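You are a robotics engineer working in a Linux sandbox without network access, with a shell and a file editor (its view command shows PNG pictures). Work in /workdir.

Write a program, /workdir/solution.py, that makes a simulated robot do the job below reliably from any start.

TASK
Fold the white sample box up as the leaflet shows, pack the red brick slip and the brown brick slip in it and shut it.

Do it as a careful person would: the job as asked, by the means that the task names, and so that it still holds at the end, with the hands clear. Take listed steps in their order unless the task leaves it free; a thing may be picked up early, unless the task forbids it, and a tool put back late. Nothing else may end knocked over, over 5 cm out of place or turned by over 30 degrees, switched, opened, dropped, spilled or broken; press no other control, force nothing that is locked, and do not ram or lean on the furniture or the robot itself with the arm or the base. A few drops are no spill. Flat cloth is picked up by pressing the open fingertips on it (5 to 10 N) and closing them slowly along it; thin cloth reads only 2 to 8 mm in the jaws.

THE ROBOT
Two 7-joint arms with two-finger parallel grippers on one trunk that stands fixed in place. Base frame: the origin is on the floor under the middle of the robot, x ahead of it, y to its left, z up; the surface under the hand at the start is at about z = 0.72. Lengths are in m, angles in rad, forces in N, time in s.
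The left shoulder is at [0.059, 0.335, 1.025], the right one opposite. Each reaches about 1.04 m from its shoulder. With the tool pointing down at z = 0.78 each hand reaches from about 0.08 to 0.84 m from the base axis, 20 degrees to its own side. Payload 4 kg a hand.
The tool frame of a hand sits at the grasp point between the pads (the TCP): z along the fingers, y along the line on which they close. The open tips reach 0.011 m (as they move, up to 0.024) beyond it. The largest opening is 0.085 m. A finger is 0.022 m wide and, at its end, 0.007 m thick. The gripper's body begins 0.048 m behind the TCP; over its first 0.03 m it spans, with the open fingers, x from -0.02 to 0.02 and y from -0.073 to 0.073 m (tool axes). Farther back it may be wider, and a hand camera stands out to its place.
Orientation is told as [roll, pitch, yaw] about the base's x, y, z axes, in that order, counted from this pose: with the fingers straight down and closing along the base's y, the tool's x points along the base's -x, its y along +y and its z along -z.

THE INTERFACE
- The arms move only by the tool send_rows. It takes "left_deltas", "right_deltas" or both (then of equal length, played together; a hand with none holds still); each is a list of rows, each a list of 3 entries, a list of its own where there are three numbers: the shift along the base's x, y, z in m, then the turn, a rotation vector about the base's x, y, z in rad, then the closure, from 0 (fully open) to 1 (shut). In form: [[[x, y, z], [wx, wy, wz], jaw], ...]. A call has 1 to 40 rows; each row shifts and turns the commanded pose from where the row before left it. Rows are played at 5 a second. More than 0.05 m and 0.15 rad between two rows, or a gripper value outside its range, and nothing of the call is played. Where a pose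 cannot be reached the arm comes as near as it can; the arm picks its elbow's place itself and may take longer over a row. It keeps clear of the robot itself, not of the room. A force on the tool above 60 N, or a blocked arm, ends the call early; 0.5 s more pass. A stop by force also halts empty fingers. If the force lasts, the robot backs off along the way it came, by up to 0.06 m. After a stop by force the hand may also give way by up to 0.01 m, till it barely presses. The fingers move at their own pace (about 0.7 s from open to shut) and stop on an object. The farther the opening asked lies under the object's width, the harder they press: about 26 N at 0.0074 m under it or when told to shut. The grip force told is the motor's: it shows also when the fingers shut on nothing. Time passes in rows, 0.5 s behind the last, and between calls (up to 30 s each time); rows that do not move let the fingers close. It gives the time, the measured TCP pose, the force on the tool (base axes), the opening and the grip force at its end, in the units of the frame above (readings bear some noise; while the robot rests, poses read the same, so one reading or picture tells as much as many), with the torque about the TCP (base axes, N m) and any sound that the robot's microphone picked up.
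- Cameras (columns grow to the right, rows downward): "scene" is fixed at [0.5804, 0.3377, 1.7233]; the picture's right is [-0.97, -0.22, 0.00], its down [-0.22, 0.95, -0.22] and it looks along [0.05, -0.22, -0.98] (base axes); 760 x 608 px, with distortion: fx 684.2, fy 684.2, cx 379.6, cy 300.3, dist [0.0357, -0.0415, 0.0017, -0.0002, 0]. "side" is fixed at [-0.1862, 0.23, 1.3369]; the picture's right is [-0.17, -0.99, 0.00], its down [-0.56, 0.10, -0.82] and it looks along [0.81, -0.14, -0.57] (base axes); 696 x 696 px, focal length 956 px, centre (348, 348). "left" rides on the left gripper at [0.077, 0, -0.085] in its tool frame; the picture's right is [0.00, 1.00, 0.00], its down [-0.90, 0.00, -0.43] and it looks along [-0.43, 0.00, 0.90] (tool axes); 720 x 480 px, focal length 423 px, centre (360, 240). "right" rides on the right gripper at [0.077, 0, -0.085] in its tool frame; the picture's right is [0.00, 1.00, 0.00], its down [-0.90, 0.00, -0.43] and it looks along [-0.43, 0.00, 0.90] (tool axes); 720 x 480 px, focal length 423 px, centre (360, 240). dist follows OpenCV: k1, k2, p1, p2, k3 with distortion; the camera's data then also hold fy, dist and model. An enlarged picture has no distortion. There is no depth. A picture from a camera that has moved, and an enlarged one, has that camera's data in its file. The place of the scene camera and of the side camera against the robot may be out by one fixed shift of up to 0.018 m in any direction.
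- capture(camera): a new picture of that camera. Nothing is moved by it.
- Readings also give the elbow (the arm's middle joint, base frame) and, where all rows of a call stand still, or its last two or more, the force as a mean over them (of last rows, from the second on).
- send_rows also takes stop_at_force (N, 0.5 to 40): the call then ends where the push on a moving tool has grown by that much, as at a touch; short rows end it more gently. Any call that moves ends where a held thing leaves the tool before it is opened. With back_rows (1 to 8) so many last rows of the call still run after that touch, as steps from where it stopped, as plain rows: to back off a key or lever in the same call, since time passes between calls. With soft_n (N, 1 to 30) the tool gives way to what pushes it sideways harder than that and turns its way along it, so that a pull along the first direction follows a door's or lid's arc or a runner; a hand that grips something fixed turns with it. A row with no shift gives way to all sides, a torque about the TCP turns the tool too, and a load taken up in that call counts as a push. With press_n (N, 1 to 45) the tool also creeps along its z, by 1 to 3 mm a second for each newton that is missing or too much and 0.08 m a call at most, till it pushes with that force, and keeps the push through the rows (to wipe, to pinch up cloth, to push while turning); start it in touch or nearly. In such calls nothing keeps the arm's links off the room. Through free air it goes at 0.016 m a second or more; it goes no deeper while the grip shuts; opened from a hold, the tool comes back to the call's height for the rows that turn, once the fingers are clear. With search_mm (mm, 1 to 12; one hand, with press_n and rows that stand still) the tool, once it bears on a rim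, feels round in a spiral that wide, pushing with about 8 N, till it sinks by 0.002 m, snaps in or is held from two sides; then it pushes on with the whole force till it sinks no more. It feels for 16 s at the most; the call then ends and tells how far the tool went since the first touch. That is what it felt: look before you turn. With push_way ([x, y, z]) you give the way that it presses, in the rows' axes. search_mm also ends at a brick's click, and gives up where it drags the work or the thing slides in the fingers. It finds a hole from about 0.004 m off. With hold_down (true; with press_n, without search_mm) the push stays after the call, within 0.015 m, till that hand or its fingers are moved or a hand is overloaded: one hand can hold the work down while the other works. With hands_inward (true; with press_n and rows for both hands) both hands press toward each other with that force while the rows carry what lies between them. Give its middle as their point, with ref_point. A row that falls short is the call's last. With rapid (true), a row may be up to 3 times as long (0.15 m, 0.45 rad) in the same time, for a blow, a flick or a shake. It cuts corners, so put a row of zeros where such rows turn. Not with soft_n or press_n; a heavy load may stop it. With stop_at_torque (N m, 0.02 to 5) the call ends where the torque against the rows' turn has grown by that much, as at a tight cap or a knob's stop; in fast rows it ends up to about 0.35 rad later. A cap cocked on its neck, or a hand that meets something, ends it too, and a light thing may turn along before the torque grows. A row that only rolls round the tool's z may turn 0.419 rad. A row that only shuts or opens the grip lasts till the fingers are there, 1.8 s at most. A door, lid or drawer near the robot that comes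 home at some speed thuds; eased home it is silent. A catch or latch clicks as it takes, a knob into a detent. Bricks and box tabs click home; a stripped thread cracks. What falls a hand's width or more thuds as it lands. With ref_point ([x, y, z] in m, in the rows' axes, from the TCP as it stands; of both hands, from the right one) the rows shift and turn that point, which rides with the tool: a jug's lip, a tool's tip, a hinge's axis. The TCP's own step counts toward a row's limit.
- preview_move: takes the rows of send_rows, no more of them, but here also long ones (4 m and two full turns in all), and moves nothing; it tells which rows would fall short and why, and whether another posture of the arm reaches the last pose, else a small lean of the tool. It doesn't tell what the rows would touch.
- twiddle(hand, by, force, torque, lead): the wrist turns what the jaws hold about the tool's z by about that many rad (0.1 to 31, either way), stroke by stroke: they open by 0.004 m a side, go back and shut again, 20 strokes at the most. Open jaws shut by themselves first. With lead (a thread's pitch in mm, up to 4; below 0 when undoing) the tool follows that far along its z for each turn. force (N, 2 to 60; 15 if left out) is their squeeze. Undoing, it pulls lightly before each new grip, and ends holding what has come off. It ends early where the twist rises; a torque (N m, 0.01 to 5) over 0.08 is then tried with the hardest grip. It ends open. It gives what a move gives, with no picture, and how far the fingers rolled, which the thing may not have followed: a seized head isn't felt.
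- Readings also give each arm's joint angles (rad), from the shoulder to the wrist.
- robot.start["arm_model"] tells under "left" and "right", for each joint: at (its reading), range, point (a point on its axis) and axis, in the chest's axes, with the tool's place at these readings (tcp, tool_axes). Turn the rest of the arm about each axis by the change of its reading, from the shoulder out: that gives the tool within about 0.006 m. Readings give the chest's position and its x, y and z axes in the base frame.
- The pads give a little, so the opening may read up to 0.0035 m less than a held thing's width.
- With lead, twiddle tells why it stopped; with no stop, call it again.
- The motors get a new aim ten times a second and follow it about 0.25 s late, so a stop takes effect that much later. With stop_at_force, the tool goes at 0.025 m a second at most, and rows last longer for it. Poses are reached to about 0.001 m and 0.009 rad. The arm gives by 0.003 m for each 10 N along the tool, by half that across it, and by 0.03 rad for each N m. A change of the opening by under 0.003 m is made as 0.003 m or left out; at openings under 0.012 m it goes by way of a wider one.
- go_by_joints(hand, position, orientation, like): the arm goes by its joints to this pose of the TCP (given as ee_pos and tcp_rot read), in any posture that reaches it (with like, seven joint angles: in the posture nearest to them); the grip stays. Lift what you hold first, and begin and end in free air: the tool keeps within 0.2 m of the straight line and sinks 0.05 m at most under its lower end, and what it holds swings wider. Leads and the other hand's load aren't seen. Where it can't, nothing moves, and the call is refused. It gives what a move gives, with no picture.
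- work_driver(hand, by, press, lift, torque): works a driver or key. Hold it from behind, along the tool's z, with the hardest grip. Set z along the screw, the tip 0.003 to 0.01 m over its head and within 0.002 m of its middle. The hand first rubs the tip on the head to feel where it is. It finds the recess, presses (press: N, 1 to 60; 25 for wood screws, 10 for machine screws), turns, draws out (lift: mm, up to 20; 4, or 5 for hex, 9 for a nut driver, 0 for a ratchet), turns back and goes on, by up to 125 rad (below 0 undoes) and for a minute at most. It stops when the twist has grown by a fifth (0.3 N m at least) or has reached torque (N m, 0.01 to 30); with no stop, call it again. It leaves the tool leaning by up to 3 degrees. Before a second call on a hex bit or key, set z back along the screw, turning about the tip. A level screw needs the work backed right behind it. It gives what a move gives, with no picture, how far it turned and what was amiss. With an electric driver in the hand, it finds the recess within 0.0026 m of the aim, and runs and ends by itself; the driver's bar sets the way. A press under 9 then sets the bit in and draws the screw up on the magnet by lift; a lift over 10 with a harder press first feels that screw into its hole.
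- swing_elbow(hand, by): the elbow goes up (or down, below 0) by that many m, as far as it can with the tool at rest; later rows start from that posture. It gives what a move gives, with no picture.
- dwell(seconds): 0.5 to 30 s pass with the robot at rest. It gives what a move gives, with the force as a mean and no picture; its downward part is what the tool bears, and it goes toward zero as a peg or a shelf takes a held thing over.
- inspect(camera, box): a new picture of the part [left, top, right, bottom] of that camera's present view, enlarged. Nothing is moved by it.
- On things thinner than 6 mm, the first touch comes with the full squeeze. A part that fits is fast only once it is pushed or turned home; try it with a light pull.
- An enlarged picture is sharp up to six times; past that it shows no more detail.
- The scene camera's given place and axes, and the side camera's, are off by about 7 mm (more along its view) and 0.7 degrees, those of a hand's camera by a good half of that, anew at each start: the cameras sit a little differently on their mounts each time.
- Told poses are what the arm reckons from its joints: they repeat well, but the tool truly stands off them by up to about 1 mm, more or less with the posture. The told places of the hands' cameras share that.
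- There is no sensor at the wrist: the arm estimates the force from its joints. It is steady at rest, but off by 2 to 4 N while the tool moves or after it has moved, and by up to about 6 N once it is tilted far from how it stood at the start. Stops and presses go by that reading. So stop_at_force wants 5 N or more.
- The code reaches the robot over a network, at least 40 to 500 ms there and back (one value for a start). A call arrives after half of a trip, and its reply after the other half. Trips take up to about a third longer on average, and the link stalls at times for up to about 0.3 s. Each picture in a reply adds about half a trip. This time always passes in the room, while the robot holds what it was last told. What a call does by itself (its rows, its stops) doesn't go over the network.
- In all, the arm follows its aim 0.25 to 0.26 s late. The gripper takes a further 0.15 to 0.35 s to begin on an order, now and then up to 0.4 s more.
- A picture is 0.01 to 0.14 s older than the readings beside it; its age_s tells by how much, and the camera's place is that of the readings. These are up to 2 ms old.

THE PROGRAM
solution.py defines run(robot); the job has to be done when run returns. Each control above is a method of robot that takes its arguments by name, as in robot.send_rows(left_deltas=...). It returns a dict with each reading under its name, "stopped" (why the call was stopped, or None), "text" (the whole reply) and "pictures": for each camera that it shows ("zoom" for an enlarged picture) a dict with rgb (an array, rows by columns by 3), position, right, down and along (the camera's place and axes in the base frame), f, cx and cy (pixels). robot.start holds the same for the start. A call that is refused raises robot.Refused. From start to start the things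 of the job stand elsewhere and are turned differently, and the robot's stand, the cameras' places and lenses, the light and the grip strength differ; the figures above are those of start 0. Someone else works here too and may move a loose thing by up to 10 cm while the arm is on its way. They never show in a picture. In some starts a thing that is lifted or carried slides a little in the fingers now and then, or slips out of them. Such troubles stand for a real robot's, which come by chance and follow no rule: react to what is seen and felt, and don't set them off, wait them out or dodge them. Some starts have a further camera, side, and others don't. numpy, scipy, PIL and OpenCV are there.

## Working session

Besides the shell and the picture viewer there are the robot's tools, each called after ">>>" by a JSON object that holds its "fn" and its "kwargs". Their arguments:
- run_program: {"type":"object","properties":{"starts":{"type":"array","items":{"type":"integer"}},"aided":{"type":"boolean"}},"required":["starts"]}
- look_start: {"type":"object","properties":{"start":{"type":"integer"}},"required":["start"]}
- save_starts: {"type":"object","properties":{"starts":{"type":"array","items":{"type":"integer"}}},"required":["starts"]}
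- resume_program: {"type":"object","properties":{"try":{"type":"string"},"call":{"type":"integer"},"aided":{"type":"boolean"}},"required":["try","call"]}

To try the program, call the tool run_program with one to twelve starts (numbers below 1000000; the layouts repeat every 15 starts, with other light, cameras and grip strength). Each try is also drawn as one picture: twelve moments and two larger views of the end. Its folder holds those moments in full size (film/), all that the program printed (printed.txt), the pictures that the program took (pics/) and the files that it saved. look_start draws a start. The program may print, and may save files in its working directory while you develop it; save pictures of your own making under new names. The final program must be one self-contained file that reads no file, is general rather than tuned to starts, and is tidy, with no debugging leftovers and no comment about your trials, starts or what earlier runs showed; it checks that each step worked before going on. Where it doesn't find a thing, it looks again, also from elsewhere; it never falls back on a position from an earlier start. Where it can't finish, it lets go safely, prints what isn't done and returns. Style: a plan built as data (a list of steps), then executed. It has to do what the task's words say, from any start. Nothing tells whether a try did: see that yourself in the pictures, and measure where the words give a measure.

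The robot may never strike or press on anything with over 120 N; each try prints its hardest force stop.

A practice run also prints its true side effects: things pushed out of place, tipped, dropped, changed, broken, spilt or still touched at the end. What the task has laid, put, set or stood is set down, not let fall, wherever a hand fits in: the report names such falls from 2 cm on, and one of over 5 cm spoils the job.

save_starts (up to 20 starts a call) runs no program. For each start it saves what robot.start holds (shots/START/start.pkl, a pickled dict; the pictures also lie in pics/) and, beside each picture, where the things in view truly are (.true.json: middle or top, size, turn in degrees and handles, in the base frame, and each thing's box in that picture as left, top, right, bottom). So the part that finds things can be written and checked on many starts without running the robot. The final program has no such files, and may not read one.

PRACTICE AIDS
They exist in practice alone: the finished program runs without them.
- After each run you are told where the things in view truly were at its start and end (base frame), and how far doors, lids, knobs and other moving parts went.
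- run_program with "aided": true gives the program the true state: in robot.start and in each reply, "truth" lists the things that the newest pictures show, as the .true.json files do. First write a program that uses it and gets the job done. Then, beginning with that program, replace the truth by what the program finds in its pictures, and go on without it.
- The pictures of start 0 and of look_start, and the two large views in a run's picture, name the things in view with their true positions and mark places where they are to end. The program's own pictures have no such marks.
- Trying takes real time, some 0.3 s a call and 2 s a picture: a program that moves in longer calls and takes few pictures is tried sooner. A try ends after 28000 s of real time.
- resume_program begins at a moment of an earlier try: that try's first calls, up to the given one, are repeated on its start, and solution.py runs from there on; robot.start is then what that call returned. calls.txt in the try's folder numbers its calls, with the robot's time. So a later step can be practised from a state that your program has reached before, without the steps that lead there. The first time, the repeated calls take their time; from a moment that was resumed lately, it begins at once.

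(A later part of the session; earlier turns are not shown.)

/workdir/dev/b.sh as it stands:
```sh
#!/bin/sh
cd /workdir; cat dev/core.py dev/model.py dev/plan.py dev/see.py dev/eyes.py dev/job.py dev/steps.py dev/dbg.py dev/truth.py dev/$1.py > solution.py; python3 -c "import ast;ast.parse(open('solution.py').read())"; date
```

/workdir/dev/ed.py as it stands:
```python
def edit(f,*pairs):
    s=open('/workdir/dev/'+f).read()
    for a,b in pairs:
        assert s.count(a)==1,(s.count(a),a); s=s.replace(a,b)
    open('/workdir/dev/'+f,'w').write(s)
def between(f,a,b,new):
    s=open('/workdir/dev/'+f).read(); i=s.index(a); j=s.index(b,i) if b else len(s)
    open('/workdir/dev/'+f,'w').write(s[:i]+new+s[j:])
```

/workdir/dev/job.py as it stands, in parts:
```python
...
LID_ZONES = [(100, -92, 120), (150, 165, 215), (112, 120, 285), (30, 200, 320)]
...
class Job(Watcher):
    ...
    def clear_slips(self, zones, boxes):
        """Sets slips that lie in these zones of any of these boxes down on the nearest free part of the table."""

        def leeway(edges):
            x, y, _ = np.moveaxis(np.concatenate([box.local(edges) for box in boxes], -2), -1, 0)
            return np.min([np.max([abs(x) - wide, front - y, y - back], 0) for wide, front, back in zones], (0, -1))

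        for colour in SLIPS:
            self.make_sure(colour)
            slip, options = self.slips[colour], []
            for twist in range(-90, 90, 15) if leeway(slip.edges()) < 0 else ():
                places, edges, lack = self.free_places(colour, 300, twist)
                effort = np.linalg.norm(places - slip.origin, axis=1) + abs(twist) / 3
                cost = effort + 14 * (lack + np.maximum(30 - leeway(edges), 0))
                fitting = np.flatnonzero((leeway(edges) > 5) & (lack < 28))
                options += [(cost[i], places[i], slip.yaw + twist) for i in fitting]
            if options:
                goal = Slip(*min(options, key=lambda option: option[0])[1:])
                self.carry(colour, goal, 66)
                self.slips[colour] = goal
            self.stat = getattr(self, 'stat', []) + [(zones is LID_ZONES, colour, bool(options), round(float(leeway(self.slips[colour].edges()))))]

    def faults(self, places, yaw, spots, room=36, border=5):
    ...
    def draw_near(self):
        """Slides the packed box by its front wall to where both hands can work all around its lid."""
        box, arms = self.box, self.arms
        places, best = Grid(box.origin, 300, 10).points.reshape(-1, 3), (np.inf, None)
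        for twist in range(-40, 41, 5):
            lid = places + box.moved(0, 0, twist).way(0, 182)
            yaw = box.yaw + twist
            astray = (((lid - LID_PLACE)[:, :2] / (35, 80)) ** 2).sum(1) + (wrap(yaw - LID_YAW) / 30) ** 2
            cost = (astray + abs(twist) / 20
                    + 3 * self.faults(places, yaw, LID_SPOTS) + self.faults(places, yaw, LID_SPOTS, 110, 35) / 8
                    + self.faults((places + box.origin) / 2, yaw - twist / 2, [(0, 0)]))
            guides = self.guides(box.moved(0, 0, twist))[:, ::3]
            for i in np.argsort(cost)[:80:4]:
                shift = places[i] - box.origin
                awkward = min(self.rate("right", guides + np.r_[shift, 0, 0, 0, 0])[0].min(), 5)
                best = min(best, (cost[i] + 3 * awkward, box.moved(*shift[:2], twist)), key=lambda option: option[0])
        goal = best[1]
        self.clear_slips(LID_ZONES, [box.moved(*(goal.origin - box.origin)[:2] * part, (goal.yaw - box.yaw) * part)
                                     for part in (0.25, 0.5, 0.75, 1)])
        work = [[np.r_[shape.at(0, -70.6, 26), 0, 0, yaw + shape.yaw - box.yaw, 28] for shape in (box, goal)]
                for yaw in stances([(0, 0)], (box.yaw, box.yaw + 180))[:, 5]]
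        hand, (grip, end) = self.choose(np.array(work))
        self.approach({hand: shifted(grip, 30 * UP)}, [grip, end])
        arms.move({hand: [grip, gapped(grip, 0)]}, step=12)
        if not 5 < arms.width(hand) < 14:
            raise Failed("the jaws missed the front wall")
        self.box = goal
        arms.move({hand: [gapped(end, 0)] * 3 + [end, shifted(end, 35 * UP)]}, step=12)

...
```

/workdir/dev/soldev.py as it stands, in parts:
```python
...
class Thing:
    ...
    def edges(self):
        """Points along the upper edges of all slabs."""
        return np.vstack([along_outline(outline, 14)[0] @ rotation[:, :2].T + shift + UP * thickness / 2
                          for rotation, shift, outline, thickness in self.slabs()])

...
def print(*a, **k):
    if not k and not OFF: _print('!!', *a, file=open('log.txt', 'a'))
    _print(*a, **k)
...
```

```bash
cd /workdir; cat dev/steps.py dev/eyes.py dev/head.py
```

```text
# ---------------------------------------------------------------- the plan

def stands(least):
    return lambda job, name: job.box.angles[name] >= least


def front_raised(job):
    angles = job.box.angles
    return angles["wall top"] + angles["inner wall"] >= 60 and angles["front wall"] >= 7


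def front_locked(job):
    return job.box.angles["front wall"] >= 80 and job.arms.clicks > 0


def lies_aside(job, colour):
    return job.packed(colour) and np.ptp(np.sign(job.box.local(job.slips[colour].edges())[:, 0])) == 0


def within_reach(job):
    return np.linalg.norm((job.box.at(0, 182) - LID_PLACE)[:2]) < 200


def back_creased(job):
    return job.box.angles["back wall"] >= 5


def lid_shut(job):
    return lid_lies_level(job.views, job.box)


def side_way(name):
    """A side that is bent far over presses its ears outward."""
    return {name: (0, 50, 110), **{name.replace("side", ear): (0, -15, -60) for ear in ("front ear", "back ear")}}


TRIES = 5
FRONT_WAY = {"front wall": (0, 0, 21, 51, 91), "wall top": (0, 6, 6, 33, 82), "inner wall": (0, 75, 75, 75, 100)}
LID_WAY = {"back wall": (0, 15, 50, 90, 92), "lid": (0, 0, 40, 55, 92)}

# What is done, how and to what; the angles that panels take on their way; how to tell that it has worked.
Step = collections.namedtuple("Step", "words action arguments way worked")
PLAN = [
    *[Step(f"fold the {name} up", Job.fold_side, (name,), side_way(name), stands(66))
      for name in ("left side", "right side")],
    *[Step(f"fold the {name} in", Job.fold_ear, (name,), {name: (-80, 130)}, stands(66))
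      for name in ("right back ear", "right front ear", "left front ear", "left back ear")],
    Step("crease the front", Job.raise_front, (), FRONT_WAY, front_raised),
    Step("roll the front over the ears and lock it", Job.roll_front, (), FRONT_WAY, front_locked),
    Step("bring the lid within reach", Job.draw_near, (), {}, within_reach),
    *[Step(f"fold the {name} up", Job.fold_lid_flap, (name,), {name: (0, 130)}, stands(least))
      for name, least in (("right lid wing", 76), ("left lid wing", 76), ("lid flap", 48))],
    Step("pack the red slip", Job.pack, ("red",), {}, Job.packed),
    Step("push the red slip aside", Job.push_aside, ("red",), {}, lies_aside),
    Step("pack the brown slip", Job.pack, ("brown",), {}, Job.packed),
    Step("crease the back wall", Job.crease_back, (), LID_WAY, back_creased),
    Step("shut the lid", Job.shut_lid, (), LID_WAY, lid_shut),
]


def attempt(job, words, action, *arguments):
    """Tells whether an action ran to its end; if not, whatever the reason, the hands let go."""
    try:
        action(job, *arguments)
        return True
    except Exception as trouble:
        print(f"{words}: {trouble}")
    try:
        job.let_go()
    except (Failed, job.arms.robot.Refused) as trouble:
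        print(f"let go: {trouble}")
    return False


def carry_out(job, step):
    """Tries a step, in another posture each time, till a look shows that it has worked; tells whether it has."""
    job.tried = []
    for _ in range(TRIES):
        job.chosen = None
        attempt(job, step.words, step.action, *step.arguments)
        if not any(attempt(job, "look at the box", Job.look, step.way) for _ in range(2)):
            return False
        if step.worked(job, *step.arguments):
            return True
        job.tried += [job.chosen] if job.chosen else []
    return False


def run(robot):
    job, undone = Job(robot), list(PLAN)
    if any(attempt(job, "find the things", Job.survey) for _ in range(TRIES)):
        while undone and carry_out(job, undone[0]):
            undone.pop(0)
    print("Not done: " + "; ".join(step.words for step in undone) if undone else "The box is packed and shut.")


# ---------------------------------------------------------------- getting about

HOVER = 12.0
CLEAR = 80.0
ROOM = 20.0
MOST_OFFSET = 31.0
RIGHTMOST = -450.0
NOTHING = np.zeros((0, 3))
WAITING = {"left": [(480, 580, 1020), (450, 440, 920), (370, 420, 880)],
           "right": [(490, -290, 1010), (390, -310, 900), (400, -340, 820)]}


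def lowest(pose):
    return -tip_corners(pose)[:, 2].min()


class Mover:
    """Chooses postures and ways for the hands among the things that are known."""

    def __init__(self, robot):
        self.arms = Arms(robot)
        self.box, self.table, self.slips = None, None, {}
        self.tried, self.chosen, self.cramped = [], None, False

    def room_from_things(self, balls):
        room = balls[..., 1] - RIGHTMOST
        if self.table and self.table.leaflet:
            room = np.minimum(room, self.table.leaflet.distance(balls))
        return (room - RADII).min(-1)

    def rate(self, hand, poses, edges=NOTHING, skip=0):
        """Cost of each row of poses for a hand (infinite where it can't be), and the balls that it fills."""
        balls, ease = posture(hand, poses)
        raised = poses + np.outer(poses[..., 2] < TABLE + 70, np.r_[80 * UP, 0, 0, 0, 0]).reshape(poses.shape)
        ease = np.minimum(ease, posture(hand, raised)[1] + 4).min(1)
        room = np.minimum(self.room_from_things(balls).min(1), room_from(edges, balls, skip).min(1) + 4)
        turning = abs(poses[:, 0, 5] - self.arms.aim[hand][5])
        cost = turning / 200 - np.minimum(ease, 15) / 10 - np.minimum(room, 20) / 10
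        for tried_by, yaw in self.tried:
            cost += 1.2 * (tried_by == hand) * (abs(poses[:, 0, 5] - yaw) < 45)
        return np.where((ease > 0) & (room > 5), cost, np.inf), balls

    def choose(self, work, shapes=()):
        """Chooses the hand, and the row of poses, for work that takes one hand."""
        edges = np.vstack([shape.standing() for shape in shapes] + [NOTHING])
        costs = [self.rate(hand, work, edges, 8)[0] + np.linalg.norm(work[..., 3:5], axis=-1).mean(1) / 6
                 + abs(np.diff(work[..., 5])).sum(1) / 200 for hand in HANDS]
        if not np.isfinite(costs).any():
            raise Failed("no hand can get there")
        hand, row = np.unravel_index(np.argmin(costs), np.shape(costs))
        self.chosen = HANDS[hand], work[row, 0, 5]
        return HANDS[hand], work[row]

    def share(self, work, spots, shapes, lean=(0, 0, 0), holds=None, hands=HANDS):
        """Chooses which hand works and which holds, and how each leans.

        work: rows of poses, any one of which would do the work; spots: where the other hand may press.
        """
        edges = np.vstack([shape.standing() for shape in shapes] + [NOTHING])
        if holds is None:
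            holds = stances(leans_around((0, 12, 22, 32, 42)), np.arange(0, 360, 30))
            holds = holds[abs((holds[:, 3:5] * heading(holds[:, 5] + 90)[:, :2]).sum(1)) < 17]
            holds[:, 2] = [lowest(pose) for pose in holds]
        spots = np.reshape(spots, (len(spots), -1, 3))
        holds = np.vstack([holds.reshape(len(holds), -1, 7) + np.pad(spot, ((0, 0), (0, 4))) for spot in spots])
        best = (np.inf,)
        for hand in hands:
            work_cost, work_balls = self.rate(hand, work, edges, 8)
            work_cost += np.linalg.norm(work[:, 0, 3:5] - lean[:2], axis=1) / 10
            hold_cost, hold_balls = self.rate(other(hand), holds, edges)
            hold_cost += (holds[:, 0, 3:5] ** 2).sum(1) / 700
            usable = np.argsort(hold_cost)[:min(np.isfinite(hold_cost).sum(), 3000 if self.cramped else 600)]
            for rank, i in enumerate(np.argsort(work_cost)):
                if not len(usable) or work_cost[i] + hold_cost[usable[0]] - 4 >= best[0] or rank > 30 and best[1:]:
                    break
                room = room_between(hold_balls[usable], work_balls[i]).min(1)
                apart = (work_balls[i, 0, :, 1] - hold_balls[usable, 0, :, 1]) * side_of(hand)
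                crossed = np.maximum(100 - apart[:, WRIST_BALL], 0) + np.maximum(-apart[:, 0], 0)
                tight = np.maximum(30 - room, 0) ** 2 / 50
                cost = work_cost[i] + hold_cost[usable] - np.minimum(room, 36) / 9 + tight + crossed / 40
                cost[(room < 12) | (apart[:, WRIST_BALL] < 0)] = np.inf
                if cost.min() < best[0]:
                    best = cost.min(), hand, work[i], holds[usable[cost.argmin()]]
        self.cramped = len(best) == 1
        if self.cramped:
            raise Failed("the hands find no room")
        self.chosen = best[1], best[2][0, 5]
        return best[1:]

    def room_along(self, ways, start):
        """The least room that the hands have on their ways, from each other and from things."""
        poses = self.arms.samples(start, ways, 25.0)
        balls, room = {}, 999.0
        for hand in HANDS:
            balls[hand], ease = posture(hand, poses[hand])
            room = min(room, self.room_from_things(balls[hand]).min() + 10, 3 * (ease.min() - min(ease[0], 0)) + 45)
        return min(room, room_between(*balls.values()).min()), len(poses["left"])

    def travel(self, goals, level=None):
        """Takes one hand or both up, over and down to their goals by the shortest way that is free."""
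        level = level or max(TABLE + CLEAR, self.box.edges()[:, 2].max() + 30)
        self.arms.raise_elbows(goals)
        self.arms.settle(*goals)
        now = {hand: self.arms.pose(hand) for hand in HANDS}
        random = np.random.default_rng(0)

        def raised(poses):
            lift = max(level - min(poses[hand][2] for hand in goals), 0)
            return {**now, **{h: shifted(poses[h], UP * np.clip(level + 70 - poses[h][2], 0, lift)) for h in goals}}

        first, last, end = raised(now), raised(goals), {**now, **goals}

        def via(hand, share, swerve):
            pose = first[hand] + (last[hand] - first[hand]) * share
            pose[3:5] *= random.choice([0.0, 1.0])
            return shifted(pose, swerve)

        def detours():
            yield []
            for hand in goals:
                yield [{**first, hand: last[hand]}]
            for count in range(400):
                size, stops = min(60 + 2 * count, 260), 1 + count % 3
                swerves = {h: size * random.random() * random.uniform((-1, 0, 0), (0.3, 1, 0.7)) * (1, side_of(h), 1)
                           for h in HANDS}
                shares = {h: np.sort(np.clip(random.uniform(-0.5, 1.5, stops), 0, 1)) for h in goals}
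                yield [{**now, **{h: via(h, shares[h][i], swerves[h]) for h in goals}} for i in range(stops)]

        def room_at(poses):
            return self.room_along({hand: [poses[hand]] for hand in HANDS}, poses)[0]

        best = (np.inf, -1.0, None)
        wanted = min([ROOM] + [room_at(poses) - 2 for poses in (now, first, last, end)])
        for count, stages in enumerate(detours()):
            ways = {h: [stage[h] for stage in [first] + stages + [last, end]] for h in HANDS}
            room, rows = self.room_along(ways, now)
            best = min(best, (rows + 4 * max(wanted - room, 0), room, ways), key=lambda option: option[0])
            if best[1] >= wanted and not 2 < count < 60:
                break
        _, room, ways = best
        if room < min(0, room_at(now) - 2):
            raise Failed("the hands find no free way")
        self.arms.move({hand: ways[hand] for hand in goals}, step=48)
        self.arms.raise_elbows(goals)

    def upright(self, hand, point):
        """The pose at a point that asks the least turning of an idle hand."""
        line = point - SHOULDERS[hand]
        ahead = np.degrees(np.arctan2(line[1], line[0]))
        return np.r_[point, 0, 0, np.clip(self.arms.aim[hand][5], ahead - 130, ahead + 130), 0]

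    def aside(self, hand, way):
        """Where a hand waits while the other goes along a way."""
        poses = np.array([self.upright(hand, vec(*place)) for place in WAITING[hand]])[:, None]
        cost, balls = self.rate(hand, poses)
        room = room_between(balls, posture(other(hand), np.reshape(way, (-1, 7)))[0]).min(1)
        return poses[np.argmin(cost - np.minimum(room, 80) / 10), 0]

    def unwind(self):
        """Brings an arm whose shoulder or wrist has turned over back into its usual posture."""
        for hand in HANDS:
            joints = np.degrees(self.arms.reply[hand + "_joint angles"])
            if min(joints[1], joints[5]) < 0 or abs(joints[2]) > 75:
                self.travel({h: self.upright(h, vec(520, 80 + 300 * side_of(h), 1070)) for h in HANDS})
                self.arms.straighten(hand)


# ---------------------------------------------------------------- keeping track of things

class Watcher(Mover):
    """Finds the things, and keeps what is known of them up to date."""

    def __init__(self, robot):
        super().__init__(robot)
        self.cameras = {name: Camera((0.4, 4) if name in HANDS else (0.7, 14)) for name in robot.start["pictures"]}
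        self.views, self.doubtful = [], set()

    def view(self, name):
        picture = self.arms.robot.capture(camera=name)["pictures"][name]
        view = View(self.cameras[name], picture, self.arms.balls(name))
        if view.camera.hues is None:
            guess_hues(view)
        return view

    def wide_views(self):
        """Views of the whole table, one after the other for as long as more are asked for."""
        for name in ("scene", "side", "scene"):
            if name in self.cameras:
                self.travel({hand: self.upright(hand, vec(*WAITING[hand][0])) for hand in HANDS}, 1010)
                yield self.view(name)
        self.travel({hand: vec(560, 40 + 130 * side_of(hand), 1030, 0, 0, 0, 0) for hand in HANDS}, 1010)
        yield from map(self.view, HANDS)

    def overlook(self, points, height=210.0, turned=False):
        """Views of these points from both hands, side by side above them."""
        goals, (x, y, _) = {}, points.mean(0)
        height = max(TABLE + height, self.box.edges()[:, 2].max() + 50)
        for hand in HANDS:
            side = side_of(hand)
            yaws = [yaw for yaw in range(-180, 181, 30) if side * heading(yaw)[1] > -0.6]
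            poses = vec(*[(x + ahead, y + 125 * side, height + more, 0, 0, yaw, 0)
                          for ahead in range(-270, 121, 30) for more in (0, 90) for yaw in yaws])
            cost = self.rate(hand, poses[:, None])[0] + (poses[:, 2] - height) / 20 - 8 * in_sight(poses, points)
            cost += turned * np.maximum(130 - abs(wrap(poses[:, 5] - self.arms.aim[hand][5])), 0) / 4
            if not np.isfinite(cost).any():
                raise Failed("the hands cannot get above the box")
            goals[hand] = poses[cost.argmin()]
        self.travel(goals)
        return [self.view(hand) for hand in HANDS]

    def survey(self):
        """Finds the flat box, the table and the slips, and learns from far and near views how the cameras sit."""
        for camera in self.cameras.values():
            camera.error = np.zeros(6)
        for wide in self.wide_views():
            score, rough = find_box(wide, Box(vec(550, 50, TABLE), 0), 350, range(-180, 180, 6))
            if score > 0.3:
                break
        else:
            raise Failed("the flat box is nowhere to be seen")
        learn_hues(wide, rough)
        self.box, self.table = rough, Table(wide, rough)
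        border = np.vstack([rough.outline(name) for name in PANELS if name not in ("floor", "lid")])
        views = self.overlook(border, 235)
        _, box = max((find_box(view, rough, 130, range(-30, 31, 6)) for view in views), key=lambda found: found[0])
        for view in views:
            learn_hues(view, box)
        wide.camera.error[3:] += wide.mount[0] @ (box.origin - rough.origin)
        views += self.overlook(border, 190, turned=True)
        box, *_ = fit(views + [wide], faces, box, (14, 8), {view.camera: None for view in views + [wide]})
        views += self.overlook(border, 60)
        box, good, bad = fit(views + [wide], faces, box, (12, 6, 4, 3), {view.camera: None for view in views + [wide]})
        if good < 1.8 * bad or np.linalg.norm(wide.camera.error[3:]) > 55:
            raise Failed("the views of the box do not agree")
        self.box, self.table = box, Table(wide, box)
        for colour in SLIPS:
            self.spot_slip(colour, [wide], vec(500, 0), 380)

    def spot_slip(self, colour, views, near, reach, roll=0):
        """Looks for a slip around a point; tells whether it was seen."""
        slip = Slip(np.r_[near[:2], TABLE], 0, {"roll": roll})
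        score, slip = max((find_slip(view, colour, slip, reach) for view in views), key=lambda found: found[0])
        if score > 0.5:
            on_card = self.box.plain(self.box.local(slip.origin)[:2])
            self.slips[colour] = Slip(slip.origin + UP * CARD * on_card, slip.yaw)
        return score > 0.5

    def seek_slip(self, colour):
        """Looks all over the table for a slip whose place is not known."""
        for roll in (0, 90):
            sightings = (self.spot_slip(colour, [view], vec(500, 0), 380, roll) for view in self.wide_views())
            if colour in self.slips or any(sightings):
                return
            self.doubtful.add(colour)
        raise Failed(f"the {colour} slip is nowhere to be seen")

    def look(self, way):
        """Measures where the box lies, how far the panels of a way have been folded, and where the slips lie."""
        self.unwind()
        wide_views = self.wide_views()
        for last in (False, False, True):
            shapes = stages(self.box, way)
            points = [shape.outline(name) for shape in (shapes[0], shapes[-1]) for name in way or ["floor"]]
            views = self.overlook(np.vstack(points + [self.box.edges()[::8]]))
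            box, good, bad = locate(views, self.box, way)
            in_place = np.linalg.norm(box.origin - self.box.origin) < 6
            if good > max((0.9 if in_place else 1.6) * bad, 40) or last:
                break
            wide = next(wide_views)
            score, rough = max((find_box(wide, shape, 170, range(-48, 49, 6)) for shape in shapes),
                               key=lambda found: found[0])
            self.box = rough if score > 0.25 else self.box
        if good < max(0.7 * bad, 40):
            raise Failed("the box is nowhere to be seen")
        self.box, self.views = box, views
        for colour in SLIPS:
            self.spot_slip(colour, views, self.slips.get(colour, self.box).origin, 130)

    def has_moved(self, views):
        """Tells whether these views show the box elsewhere than it was seen, and goes by them if so."""
        box, good, bad = locate(views, self.box, {})
        moved = good > max(bad, 40) and np.linalg.norm(box.origin - self.box.origin) > 12
        self.box = box if moved else self.box
        return moved

    def approach(self, goals, way=None):
        """Takes the hands to their goals, and makes sure on the way that the things still lie where they were seen."""
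        arms = self.arms
        lift = UP * max(TABLE + 95 - min(pose[2] for pose in goals.values()), 0)
        self.travel({hand: shifted(goals[hand], lift) if hand in goals else self.aside(hand, way) for hand in HANDS})
        if self.has_moved([self.view(hand) for hand in goals]):
            raise Failed("the box no longer lies where it was seen")
        idle = {hand: arms.force(hand) for hand in goals}
        arms.move({hand: [pose] for hand, pose in goals.items()})
        if any((arms.force(hand) - idle[hand])[2] > 6.5 for hand in goals):
            self.doubtful.update(name for name, slip in self.slips.items()
                                 if any(np.linalg.norm(pose[:2] - slip.origin[:2]) < 150 for pose in goals.values()))
            raise Failed("something lies under the fingers")
"""Folds the white sample box, packs the two brick slips in it and shuts it.

The box is a model of hinged panels that is fitted to the cameras' pictures. For each fold one hand
holds the box down while the other bends a panel; PLAN, at the end, lists the steps and their checks.
Lengths are in mm, angles in degrees and forces in N.
"""
```

View /workdir/start0/pics/000_scene.png

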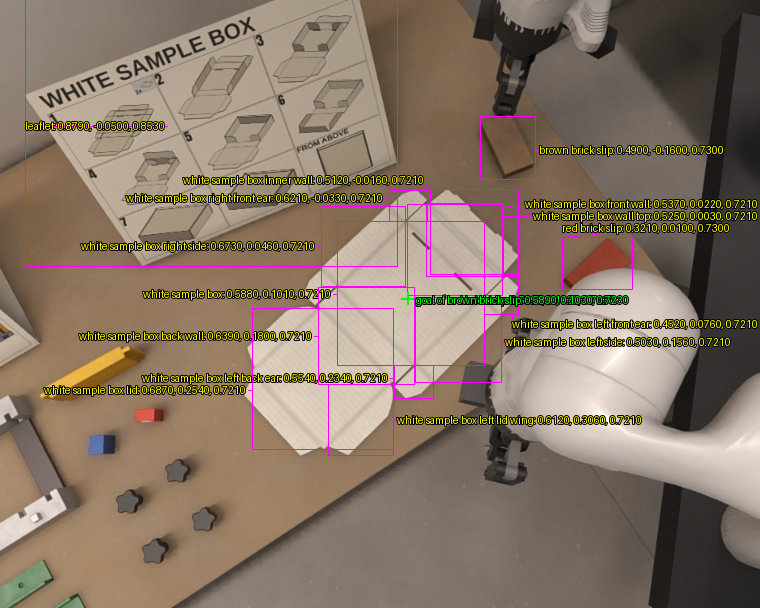

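```bash
cd /workdir; cat dev/e2.py; cat dev/dbg.py; cat dev/truth.py; ls runs | tail -15; ls v | head -30
```

```text
def run(robot):
    J = Dev(robot); print('left:', [s[0] for s in execute(J, PLAN)][:1])

import pickle, sys
class Spy:
    """dev only: logs every reply, keeps the truth"""
    def __init__(s, robot):
        s.r = robot; s.start = robot.start; s.T = {}; s.Refused = robot.Refused; s.n = 0; s.note(robot.start)
    def note(s, r):
        for t in r.get('truth') or []: s.T[t['name'].replace('white sample box ', '')] = t
    def __getattr__(s, name):
        def call(**kw):
            r = getattr(s.r, name)(**kw); s.note(r); s.n += 1
            if name == 'send_rows' and not OFF: open('joints.txt', 'a').write(' '.join('%.4f' % v for h in HANDS for k in ('_ee_pos', '_tcp_rot', '_joint angles', '_elbow') for v in r[h + k]) + '\n')
            ex = [l for l in r['text'].split('\n') if l and not l.startswith(('left_', 'right_', 'time_s', 'chest', 'stops so far', 'left joints', 'right joints'))]
            if ex and name not in ('capture', 'inspect') and not OFF: log('  [%d]' % s.n, ' | '.join(ex)[:220])
            return r
        return call
OFF = False
def log(*a):
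    if OFF: print(*a)
    else: print(*a, file=open('log.txt', 'a'))
def r0(a): return '[' + ','.join('%.0f' % v for v in a).replace('-0,', '0,') + ']'
def r1(a): return '[' + ','.join('%.1f' % v for v in a) + ']'
def short(k): return ''.join(w[0] for w in k.split()) if k != 'lid' else 'lid'

ARM = None
class Dev(Job):
    seen = {}; way = None; shots = None; TRUE = True; verbose = False
    def __init__(s, robot):
        s.robot = robot = Spy(robot); s.data = []
        Job.__init__(s, robot)
        move = s.arms.move
        def logged(ways, *a, **k):
            try: return move(ways, *a, **k)
            finally:
                f = sys._getframe(1); A = s.arms
                if s.box and not OFF and f.f_code.co_name != 'move':
                    B = turn(UP, s.box.yaw)
                    log(' #%d t=%.0f %s:%d' % (s.robot.n, A.reply['time_s'], f.f_code.co_name, f.f_lineno), *['%s%s F%s w%.0f' % (h[0], r0(s.box.local(A.pose(h)[:3])), r0(A.force(h) @ B), A.width(h)) for h in HANDS], 'room %.0f' % f.f_locals['room'] if f.f_code.co_name == 'travel' else '', s.changes())
        s.arms.move = logged
    last = {}
    def changes(s):
        if 'white sample box' not in s.robot.T: return ''
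        t = s.true_box(); now = {**{short(k): v for k, v in t.angles.items() if k in s.robot.T}, 'X': t.origin[0], 'Y': t.origin[1], 'A': t.yaw}
        ch = {k: v for k, v in now.items() if abs(v - s.last.get(k, 0)) > 1.9}; s.last = {**s.last, **ch}
        return ' '.join('%s=%.0f' % kv for kv in ch.items())
    def true_box(s):
        b = s.robot.T['white sample box']
        return Box(vec(1000 * b['centre'][0], 1000 * b['centre'][1], TABLE), b['yaw'], {**(s.box.angles if s.box else {}), **{k: t['now'] for k, t in s.robot.T.items() if k in PANELS}})
    def report(s, tag):
        if 'white sample box' not in s.robot.T: 
            ch = ' '.join('%s=%d' % (short(k), v) for k, v in s.box.angles.items() if abs(v - s.seen.get(k, 0)) > 3); s.seen = dict(s.box.angles)
            return log('%s t=%.0f box%s' % (tag, s.arms.reply['time_s'], r0([*s.box.origin[:2], s.box.yaw])), ch, *['%s%s' % (c, r0([*s.box.local(v.origin)[:2], wrap(v.yaw - s.box.yaw)])) for c, v in s.slips.items()])
        t = s.true_box(); now = {k: round(v) for k, v in t.angles.items()}
        ch = ' '.join('%s=%d%+d' % (short(k), v, round(s.box.angles[k] - v)) for k, v in now.items() if abs(v - s.seen.get(k, 0)) > 2 or abs(s.box.angles[k] - v) > 6); s.seen = {k: v if abs(v - s.seen.get(k, 0)) > 2 else s.seen.get(k, 0) for k, v in now.items()}
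        sl = ['%s%s e%.0f' % (c, r0(s.box.local(v.origin)[:2]), np.linalg.norm(v.origin[:2] - 1000 * vec(*s.robot.T[c + ' brick slip']['centre'][:2]))) for c, v in s.slips.items() if c + ' brick slip' in s.robot.T]
        log('%s t=%.0f box%s err%s %.1f' % (tag, s.arms.reply['time_s'], r0([*t.origin[:2], t.yaw]), r1(t.local(s.box.origin)[:2]), wrap(s.box.yaw - t.yaw)), ch, *sl)
    def view(s, name):
        v = Job.view(s, name)
        if not OFF:
            t = s.true_box() if 'white sample box' in s.robot.T else None
            s.data.append(dict(call=s.robot.n, cam=name, by=[sys._getframe(i).f_code.co_name for i in (1, 2, 3, 4)], balls=s.arms.balls(name), errors={k: (c.error.copy(), c.hues) for k, c in s.cameras.items()},
                               belief=s.box and (s.box.origin.copy(), s.box.yaw, dict(s.box.angles)), truth=t and (t.origin, t.yaw, t.angles), way=s.way,
                               slips={c: s.robot.T.get(c + ' brick slip') for c in SLIPS}))
            pickle.dump(s.data, open('data.pkl', 'wb'))
        return v
    def share(s, *a, **k):
        h, w, hold = Job.share(s, *a, **k)
        log('  share', h, r0(s.box.local(w[0, :3])), r0(w[0, 3:6]), 'hold', r0(s.box.local(hold[0, :3])), r0(hold[0, 3:6]), 'room %.0f' % room_between(posture(h, w)[0], posture(other(h), hold)[0]).min())
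        return h, w, hold
    def choose(s, *a, **k):
        h, w = Job.choose(s, *a, **k); log('  choose', sys._getframe(1).f_code.co_name, h, r0(w[0, :6]), r0(w[-1, :6])); return h, w
_locate = locate
def locate(views, box, way):
    r = _locate(views, box, way); f = sys._getframe(1)
    if not OFF: log(' ~ locate', f.f_code.co_name, 'good %d bad %d shift %.1f' % (r[1], r[2], np.linalg.norm(r[0].origin - box.origin)))
    return r
_look, _survey, _attempt = Watcher.look, Watcher.survey, attempt
def look(s, way): s.way = way; _look(s, way); s.report('LOOK')
def survey(s):
    _survey(s); s.report('SURVEY'); log('  cams', *[k + r1(c.error) for k, c in s.cameras.items()])
    if not OFF: pickle.dump(dict(errors={k: (c.error, c.hues) for k, c in s.cameras.items()}, table={k: (v if k not in ('grid', 'leaflet') else vars(v)) for k, v in vars(s.table).items()}), open('survey.pkl', 'wb'))
def attempt(job, words, action, *a):
    if words != 'look at the box': log('== %s (call %d)' % (words, job.robot.n))
    def traced(*a):
        try: action(*a)
        except Failed: raise
        except Exception:
            import traceback; print('UNEXPECTED', traceback.format_exc()); raise
    return _attempt(job, words, traced, *a)
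def execute_steps(job, plan): return list(itertools.dropwhile(lambda step: carry_out(job, step), plan))
def execute(job, plan): return execute_steps(job, plan) if any(attempt(job, "find the things", Job.survey) for _ in range(TRIES)) else plan
Job.look, Job.survey = look, survey
_print = print
def print(*a, **k):
    if not k and not OFF: _print('!!', *a, file=open('log.txt', 'a'))
    _print(*a, **k)
_tilted = find_tilted_slip
def find_tilted_slip(views, colour, near):
    s = _tilted(views, colour, near); J = sys._getframe(1).f_locals['self']; t = J.robot.T.get(colour + ' brick slip')
    log('  tilted', colour, r0(J.box.local(s.slabs()[0][1])), r0([wrap(s.yaw - J.box.yaw), *s.angles.values()]), t and 'true %s yaw %.0f tilt %s' % (r0(J.box.local(1000 * vec(*t['centre']))), wrap(t['yaw'] - J.box.yaw), t['tilt'])); return s
081_start1001
081_start2012
081_start2029
081_start2046
082_start3000
082_start3016
082_start3048
082_start3080
082_start3112
082_start3128
082_start3144
082_start3160
082_start3192
082_start3208
083_start3080
a.png
b.png
fz0.txt
fz1.txt
o1.txt
o2.txt
off_a.txt
off_b.txt
s1.png
s11.png
share_1.pkl
share_105.pkl
share_11.pkl
share_12.pkl
share_126.pkl
share_141.pkl
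share_194.pkl
share_217.pkl
share_229.pkl
share_24.pkl
share_249.pkl
share_275.pkl
share_292.pkl
share_3.pkl
share_309.pkl
share_330.pkl
share_360.pkl
share_375.pkl
share_59.pkl
share_63.pkl
```

```bash
cd /workdir; python3 - <<'E'
import sys; sys.path.insert(0,'dev')
from ed import *
edit('job.py',("""            self.stat = getattr(self, 'stat', []) + [(zones is LID_ZONES, colour, bool(options), round(float(leeway(self.slips[colour].edges()))))]
""",""),
("Slides the packed box by","Slides the box by"))
E
dev/b.sh e2; find runs -name '*zoom*' | head
```

```text
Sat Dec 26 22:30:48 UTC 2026
runs/015_start0/pics/055_zoom.json
runs/015_start0/pics/055_zoom.png
runs/023_start0/pics/090_zoom.json
runs/023_start0/pics/021_zoom.png
runs/023_start0/pics/066_zoom.json
runs/023_start0/pics/041_zoom.json
runs/023_start0/pics/023_zoom.png
runs/023_start0/pics/090_zoom.png
runs/023_start0/pics/043_zoom.json
runs/023_start0/pics/018_zoom.png
```

```bash
cd /workdir; python3 - <<'E'
from PIL import Image
import glob
fs=sorted(glob.glob('runs/00*/pics/*zoom*.png'))+sorted(glob.glob('runs/01[0-2]*/pics/*zoom*.png'))
print(fs[:12])
im=Image.open(fs[0]) if fs else None
if im: print(im.size); im.save('v/a.png')
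E
```

```text
['runs/002_start0/pics/001_zoom.png', 'runs/002_start0/pics/002_zoom.png', 'runs/002_start0/pics/003_zoom.png', 'runs/002_start0/pics/004_zoom.png', 'runs/002_start0/pics/005_zoom.png', 'runs/002_start0/pics/006_zoom.png', 'runs/002_start0/pics/007_zoom.png', 'runs/005_start0/pics/007_zoom.png', 'runs/005_start0/pics/014_zoom.png', 'runs/005_start0/pics/016_zoom.png', 'runs/005_start0/pics/019_zoom.png', 'runs/005_start0/pics/021_zoom.png']
(696, 696)
```

>>> {"fn": "run_program", "kwargs": {"starts": [4005,4021,4037,4053], "aided": true}}

```text
start 4005: the program ran to its end; ended at 612 s after 251 calls; force stops 0; side effects: none; picture: runs/084_start4005/film.png
truly, at the start (base frame, m): white sample box middle [0.588, 0.101, 0.721], turned -33.0 degrees; red brick slip middle [0.321, 0.01, 0.73], turned -124.0 degrees; white sample box inside top [0.589, 0.103, 0.723], turned -33.0 degrees; brown brick slip middle [0.49, -0.16, 0.73], turned 125.0 degrees; white sample box right front ear middle [0.621, -0.033, 0.721], turned to 0.0 degrees (shut 90.0, open 0.0); white sample box inner wall middle [0.512, -0.016, 0.721], turned to 0.0 degrees (shut 90.0, open 0.0); white sample box left back ear middle [0.554, 0.234, 0.721], turned to 0.0 degrees (shut 90.0, open 0.0); white sample box left side middle [0.503, 0.156, 0.721], turned to 0.0 degrees (shut 90.0, open 0.0); white sample box wall top middle [0.525, 0.003, 0.721], turned to 0.0 degrees (shut 90.0, open 0.0); white sample box left lid wing middle [0.612, 0.306, 0.721], turned to 0.0 degrees (shut 90.0, open 0.0); white sample box front wall middle [0.537, 0.022, 0.721], turned to -0.0 degrees (shut 90.0, open 0.0); white sample box back wall middle [0.639,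 0.18, 0.721], turned to -0.0 degrees (shut 90.0, open 0.0); white sample box left front ear middle [0.452, 0.076, 0.721], turned to 0.0 degrees (shut 90.0, open 0.0); white sample box right side middle [0.673, 0.046, 0.721], turned to 0.0 degrees (shut 90.0, open 0.0); white sample box lid middle [0.687, 0.254, 0.721], turned to 0.0 degrees (shut 90.0, open 0.0); leaflet middle [0.879, -0.05, 0.853], turned -144.0 degrees
truly, at the end (base frame, m): white sample box middle [0.447, -0.03, 0.721], turned -37.0 degrees; red brick slip middle [0.419, -0.006, 0.733], turned -126.0 degrees; white sample box inside top [0.448, -0.029, 0.723], turned -37.0 degrees; brown brick slip middle [0.476, -0.044, 0.733], turned -127.0 degrees; white sample box wall top middle [0.405, -0.087, 0.761], turned to 89.8 degrees (shut 90.0, open 0.0); white sample box front wall middle [0.403, -0.09, 0.741], turned to 89.2 degrees (shut 90.0, open 0.0); white sample box inner wall middle [0.407, -0.084, 0.741], turned to 89.2 degrees (shut 90.0, open 0.0); white sample box lid flap middle [0.41, -0.081, 0.742], turned to 84.9 degrees (shut 90.0, open 0.0); white sample box left front ear middle [0.359, -0.053, 0.741], turned to 89.5 degrees (shut 90.0, open 0.0); white sample box lid middle [0.451, -0.025, 0.759], turned to 94.5 degrees (shut 90.0, open 0.0); white sample box right front ear middle [0.451, -0.121, 0.741], turned to 89.5 degrees (shut 90.0, open 0.0); white sample box left back ear middle [0.442, 0.062, 0.741], turned to 89.2 degrees (shut 90.0, open 0.0); white sample box left lid wing middle [0.388, 0.019, 0.744], turned to 90.3 degrees (shut 90.0, open 0.0); white sample box left side middle [0.381, 0.018, 0.741], turned to 89.6 degrees (shut 90.0, open 0.0); white sample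 box back wall middle [0.492, 0.03, 0.741], turned to 86.8 degrees (shut 90.0, open 0.0); white sample box right lid wing middle [0.511, -0.072, 0.744], turned to 92.8 degrees (shut 90.0, open 0.0)
truly, parts that move: white sample box right front ear turns from 90 (shut) to 0 (open) degrees: 0 at the start, -75.6 to 153.8 on the way, 89.5 at the end; white sample box inner wall turns from 90 (shut) to 0 (open) degrees: 0 at the start, 0 to 124.9 on the way, 89.2 at the end; white sample box left back ear turns from 90 (shut) to 0 (open) degrees: 0 at the start, -63.9 to 162.1 on the way, 89.2 at the end; white sample box left side turns from 90 (shut) to 0 (open) degrees: 0 at the start, 0 to 157.5 on the way, 89.6 at the end; white sample box wall top turns from 90 (shut) to 0 (open) degrees: 0 at the start, 0 to 94.4 on the way, 89.8 at the end; white sample box left lid wing turns from 90 (shut) to 0 (open) degrees: 0 at the start, 0 to 172 on the way, 90.3 at the end; white sample box front wall turns from 90 (shut) to 0 (open) degrees: -0 at the start, -0.1 to 92.4 on the way, 89.2 at the end; white sample box back wall turns from 90 (shut) to 0 (open) degrees: -0 at the start, -0.4 to 90.6 on the way, 86.8 at the end
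left: []

start 4021: the program ran to its end; ended at 567 s after 255 calls; force stops 0; side effects: none; picture: runs/084_start4021/film.png
truly, at the start (base frame, m): white sample box middle [0.573, 0.022, 0.721], turned -76.0 degrees; red brick slip middle [0.345, 0.044, 0.73], turned -160.0 degrees; white sample box inside top [0.574, 0.022, 0.723], turned -76.0 degrees; brown brick slip middle [0.336, -0.087, 0.73], turned -149.0 degrees; white sample box left side middle [0.548, 0.12, 0.721], turned to 0.0 degrees (shut 90.0, open 0.0); white sample box left back ear middle [0.638, 0.142, 0.721], turned to 0.0 degrees (shut 90.0, open 0.0); white sample box left front ear middle [0.456, 0.097, 0.721], turned to 0.0 degrees (shut 90.0, open 0.0); white sample box left lid wing middle [0.729, 0.156, 0.721], turned to 0.0 degrees (shut 90.0, open 0.0); white sample box right front ear middle [0.505, -0.099, 0.721], turned to 0.0 degrees (shut 90.0, open 0.0); white sample box back wall middle [0.663, 0.045, 0.721], turned to -0.0 degrees (shut 90.0, open 0.0); white sample box inner wall middle [0.438, -0.012, 0.721], turned to 0.0 degrees (shut 90.0, open 0.0); white sample box wall top middle [0.459, -0.007, 0.721], turned to 0.0 degrees (shut 90.0, open 0.0); white sample box front wall middle [0.482, -0.001, 0.721], turned to -0.0 degrees (shut 90.0, open 0.0); white sample box right side middle [0.597, -0.076, 0.721], turned to 0.0 degrees (shut 90.0, open 0.0); white sample box lid middle [0.749, 0.066, 0.721], turned to -0.0 degrees (shut 90.0, open 0.0); leaflet middle [0.707, -0.273, 0.853], turned -174.0 degrees
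truly, at the end (base frame, m): white sample box middle [0.385, -0.033, 0.721], turned -70.0 degrees; red brick slip middle [0.379, 0.003, 0.733], turned -162.0 degrees; white sample box inside top [0.386, -0.033, 0.723], turned -70.0 degrees; brown brick slip middle [0.4, -0.062, 0.733], turned -160.0 degrees; white sample box left back ear middle [0.431, 0.046, 0.741], turned to 89.2 degrees (shut 90.0, open 0.0); white sample box right back ear middle [0.472, -0.065, 0.741], turned to 89.2 degrees (shut 90.0, open 0.0); white sample box right lid wing middle [0.415, -0.104, 0.746], turned to 90.9 degrees (shut 90.0, open 0.0); white sample box right side middle [0.412, -0.11, 0.741], turned to 89.4 degrees (shut 90.0, open 0.0); white sample box left lid wing middle [0.363, 0.041, 0.746], turned to 90.3 degrees (shut 90.0, open 0.0); white sample box left side middle [0.357, 0.043, 0.741], turned to 89.4 degrees (shut 90.0, open 0.0); white sample box back wall middle [0.455, -0.008, 0.741], turned to 86.7 degrees (shut 90.0, open 0.0); white sample box lid middle [0.391, -0.031, 0.76], turned to 93.2 degrees (shut 90.0, open 0.0); white sample box right front ear middle [0.337, -0.111, 0.741], turned to 89.5 degrees (shut 90.0, open 0.0); white sample box wall top middle [0.318, -0.057, 0.761], turned to 89.1 degrees (shut 90.0, open 0.0); leaflet middle [0.707, -0.273, 0.853], turned -174.0 degrees; white sample box left front ear middle [0.299, -0.003, 0.741], turned to 89.5 degrees (shut 90.0, open 0.0)
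truly, parts that move: white sample box left side turns from 90 (shut) to 0 (open) degrees: 0 at the start, 0 to 160.9 on the way, 89.4 at the end; white sample box left back ear turns from 90 (shut) to 0 (open) degrees: 0 at the start, -77.1 to 162.3 on the way, 89.2 at the end; white sample box left front ear turns from 90 (shut) to 0 (open) degrees: 0 at the start, -77.1 to 150.4 on the way, 89.5 at the end; white sample box left lid wing turns from 90 (shut) to 0 (open) degrees: 0 at the start, 0 to 172 on the way, 90.3 at the end; white sample box right front ear turns from 90 (shut) to 0 (open) degrees: 0 at the start, -78.8 to 154.5 on the way, 89.5 at the end; white sample box back wall turns from 90 (shut) to 0 (open) degrees: -0 at the start, -0.8 to 90.6 on the way, 86.7 at the end; white sample box inner wall turns from 90 (shut) to 0 (open) degrees: 0 at the start, 0 to 124.5 on the way, 89.8 at the end; white sample box wall top turns from 90 (shut) to 0 (open) degrees: 0 at the start, 0 to 93.1 on the way, 89.1 at the end
left: []

start 4037: the program ran to its end; ended at 529 s after 243 calls; force stops 0; side effects: none; picture: runs/084_start4037/film.png
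truly, at the start (base frame, m): white sample box middle [0.596, 0.158, 0.721], turned -73.0 degrees; red brick slip middle [0.381, -0.023, 0.73], turned 143.0 degrees; white sample box inside top [0.598, 0.158, 0.723], turned -73.0 degrees; brown brick slip middle [0.522, -0.074, 0.73], turned 40.0 degrees; white sample box left side middle [0.566, 0.254, 0.721], turned to 0.0 degrees (shut 90.0, open 0.0); white sample box left back ear middle [0.654, 0.282, 0.721], turned to 0.0 degrees (shut 90.0, open 0.0); white sample box left front ear middle [0.475, 0.225, 0.721], turned to 0.0 degrees (shut 90.0, open 0.0); white sample box left lid wing middle [0.745, 0.3, 0.721], turned to 0.0 degrees (shut 90.0, open 0.0); white sample box back wall middle [0.685, 0.186, 0.721], turned to -0.0 degrees (shut 90.0, open 0.0); white sample box right front ear middle [0.536, 0.033, 0.721], turned to 0.0 degrees (shut 90.0, open 0.0); white sample box front wall middle [0.506, 0.129, 0.721], turned to -0.0 degrees (shut 90.0, open 0.0); leaflet middle [0.806, -0.144, 0.853], turned -134.0 degrees; white sample box wall top middle [0.485, 0.123, 0.721], turned to 0.0 degrees (shut 90.0, open 0.0); white sample box lid middle [0.77, 0.212, 0.721], turned to 0.0 degrees (shut 90.0, open 0.0); white sample box inner wall middle [0.463, 0.116, 0.721], turned to 0.0 degrees (shut 90.0, open 0.0); white sample box right side middle [0.626, 0.061, 0.721], turned to 0.0 degrees (shut 90.0, open 0.0)
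truly, at the end (base frame, m): white sample box middle [0.4, 0.074, 0.721], turned -74.0 degrees; red brick slip middle [0.395, 0.107, 0.733], turned -163.0 degrees; white sample box inside top [0.402, 0.074, 0.723], turned -74.0 degrees; brown brick slip middle [0.414, 0.044, 0.733], turned 17.0 degrees; white sample box wall top middle [0.332, 0.054, 0.761], turned to 87.9 degrees (shut 90.0, open 0.0); white sample box right front ear middle [0.348, -0.001, 0.741], turned to 89.5 degrees (shut 90.0, open 0.0); white sample box lid flap middle [0.34, 0.056, 0.749], turned to 86.8 degrees (shut 90.0, open 0.0); white sample box right lid wing middle [0.426, 0.001, 0.748], turned to 90.7 degrees (shut 90.0, open 0.0); white sample box left back ear middle [0.451, 0.151, 0.741], turned to 89.2 degrees (shut 90.0, open 0.0); white sample box right side middle [0.423, -0.005, 0.741], turned to 89.3 degrees (shut 90.0, open 0.0); white sample box lid middle [0.407, 0.076, 0.762], turned to 92.1 degrees (shut 90.0, open 0.0); white sample box front wall middle [0.329, 0.053, 0.741], turned to 89.2 degrees (shut 90.0, open 0.0); white sample box inner wall middle [0.335, 0.055, 0.742], turned to 91.1 degrees (shut 90.0, open 0.0); white sample box left lid wing middle [0.382, 0.149, 0.748], turned to 89.7 degrees (shut 90.0, open 0.0); white sample box left side middle [0.377, 0.152, 0.741], turned to 89.3 degrees (shut 90.0, open 0.0); white sample box back wall middle [0.472, 0.095, 0.741], turned to 86.6 degrees (shut 90.0, open 0.0)
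truly, parts that move: white sample box left side turns from 90 (shut) to 0 (open) degrees: 0 at the start, 0 to 160.9 on the way, 89.3 at the end; white sample box left back ear turns from 90 (shut) to 0 (open) degrees: 0 at the start, -76.8 to 164.9 on the way, 89.2 at the end; white sample box left front ear turns from 90 (shut) to 0 (open) degrees: 0 at the start, -76.9 to 154.4 on the way, 89.5 at the end; white sample box left lid wing turns from 90 (shut) to 0 (open) degrees: 0 at the start, 0 to 172 on the way, 89.7 at the end; white sample box back wall turns from 90 (shut) to 0 (open) degrees: -0 at the start, -0.6 to 90.7 on the way, 86.6 at the end; white sample box right front ear turns from 90 (shut) to 0 (open) degrees: 0 at the start, -78.9 to 155.1 on the way, 89.5 at the end; white sample box front wall turns from 90 (shut) to 0 (open) degrees: -0 at the start, -0.2 to 92.2 on the way, 89.2 at the end; white sample box wall top turns from 90 (shut) to 0 (open) degrees: 0 at the start, 0 to 91.8 on the way, 87.9 at the end
left: []

start 4053: the program ran to its end; ended at 589 s after 274 calls; force stops 0; side effects: none; picture: runs/084_start4053/film.png
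truly, at the start (base frame, m): white sample box middle [0.565, 0.07, 0.721], turned -60.0 degrees; red brick slip middle [0.367, -0.01, 0.73], turned -78.0 degrees; white sample box inside top [0.567, 0.071, 0.723], turned -60.0 degrees; brown brick slip middle [0.52, -0.137, 0.73], turned 169.0 degrees; white sample box right front ear middle [0.534, -0.065, 0.721], turned to 0.0 degrees (shut 90.0, open 0.0); white sample box left side middle [0.514, 0.157, 0.721], turned to 0.0 degrees (shut 90.0, open 0.0); white sample box left back ear middle [0.595, 0.204, 0.721], turned to 0.0 degrees (shut 90.0, open 0.0); white sample box inner wall middle [0.445, 0.0, 0.721], turned to 0.0 degrees (shut 90.0, open 0.0); white sample box left front ear middle [0.432, 0.109, 0.721], turned to 0.0 degrees (shut 90.0, open 0.0); white sample box right side middle [0.616, -0.018, 0.721], turned to 0.0 degrees (shut 90.0, open 0.0); white sample box wall top middle [0.464, 0.011, 0.721], turned to 0.0 degrees (shut 90.0, open 0.0); white sample box front wall middle [0.484, 0.023, 0.721], turned to -0.0 degrees (shut 90.0, open 0.0); white sample box left lid wing middle [0.679, 0.242, 0.721], turned to 0.0 degrees (shut 90.0, open 0.0); white sample box back wall middle [0.646, 0.117, 0.721], turned to -0.0 degrees (shut 90.0, open 0.0); white sample box right back ear middle [0.696, 0.03, 0.721], turned to 0.0 degrees (shut 90.0, open 0.0); white sample box lid middle [0.723, 0.162, 0.721], turned to 0.0 degrees (shut 90.0, open 0.0)
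truly, at the end (base frame, m): white sample box middle [0.442, -0.027, 0.721], turned -40.0 degrees; red brick slip middle [0.417, 0.0, 0.733], turned 49.0 degrees; white sample box inside top [0.443, -0.026, 0.723], turned -40.0 degrees; brown brick slip middle [0.47, -0.042, 0.733], turned -130.0 degrees; white sample box wall top middle [0.397, -0.082, 0.761], turned to 89.2 degrees (shut 90.0, open 0.0); white sample box lid flap middle [0.402, -0.076, 0.745], turned to 85.8 degrees (shut 90.0, open 0.0); white sample box front wall middle [0.395, -0.085, 0.741], turned to 89.2 degrees (shut 90.0, open 0.0); white sample box inner wall middle [0.399, -0.079, 0.741], turned to 89.8 degrees (shut 90.0, open 0.0); white sample box left front ear middle [0.353, -0.045, 0.741], turned to 89.5 degrees (shut 90.0, open 0.0); white sample box lid middle [0.447, -0.022, 0.76], turned to 93.4 degrees (shut 90.0, open 0.0); white sample box right front ear middle [0.441, -0.119, 0.741], turned to 89.5 degrees (shut 90.0, open 0.0); white sample box left back ear middle [0.442, 0.065, 0.741], turned to 89.2 degrees (shut 90.0, open 0.0); white sample box left lid wing middle [0.386, 0.026, 0.746], turned to 89.3 degrees (shut 90.0, open 0.0); white sample box left side middle [0.379, 0.025, 0.741], turned to 89.5 degrees (shut 90.0, open 0.0); white sample box back wall middle [0.49, 0.031, 0.741], turned to 86.8 degrees (shut 90.0, open 0.0); white sample box right lid wing middle [0.504, -0.073, 0.746], turned to 91.9 degrees (shut 90.0, open 0.0)
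truly, parts that move: white sample box right front ear turns from 90 (shut) to 0 (open) degrees: 0 at the start, -78.8 to 152.5 on the way, 89.5 at the end; white sample box left side turns from 90 (shut) to 0 (open) degrees: 0 at the start, 0 to 160.7 on the way, 89.5 at the end; white sample box left back ear turns from 90 (shut) to 0 (open) degrees: 0 at the start, -73.5 to 162 on the way, 89.2 at the end; white sample box inner wall turns from 90 (shut) to 0 (open) degrees: 0 at the start, 0 to 126.8 on the way, 89.8 at the end; white sample box left front ear turns from 90 (shut) to 0 (open) degrees: 0 at the start, -73.6 to 149.2 on the way, 89.5 at the end; white sample box right side turns from 90 (shut) to 0 (open) degrees: 0 at the start, 0 to 161.5 on the way, 89.5 at the end; white sample box wall top turns from 90 (shut) to 0 (open) degrees: 0 at the start, 0 to 94.2 on the way, 89.2 at the end; white sample box front wall turns from 90 (shut) to 0 (open) degrees: -0 at the start, -0.1 to 90.9 on the way, 89.2 at the end
left: []
```

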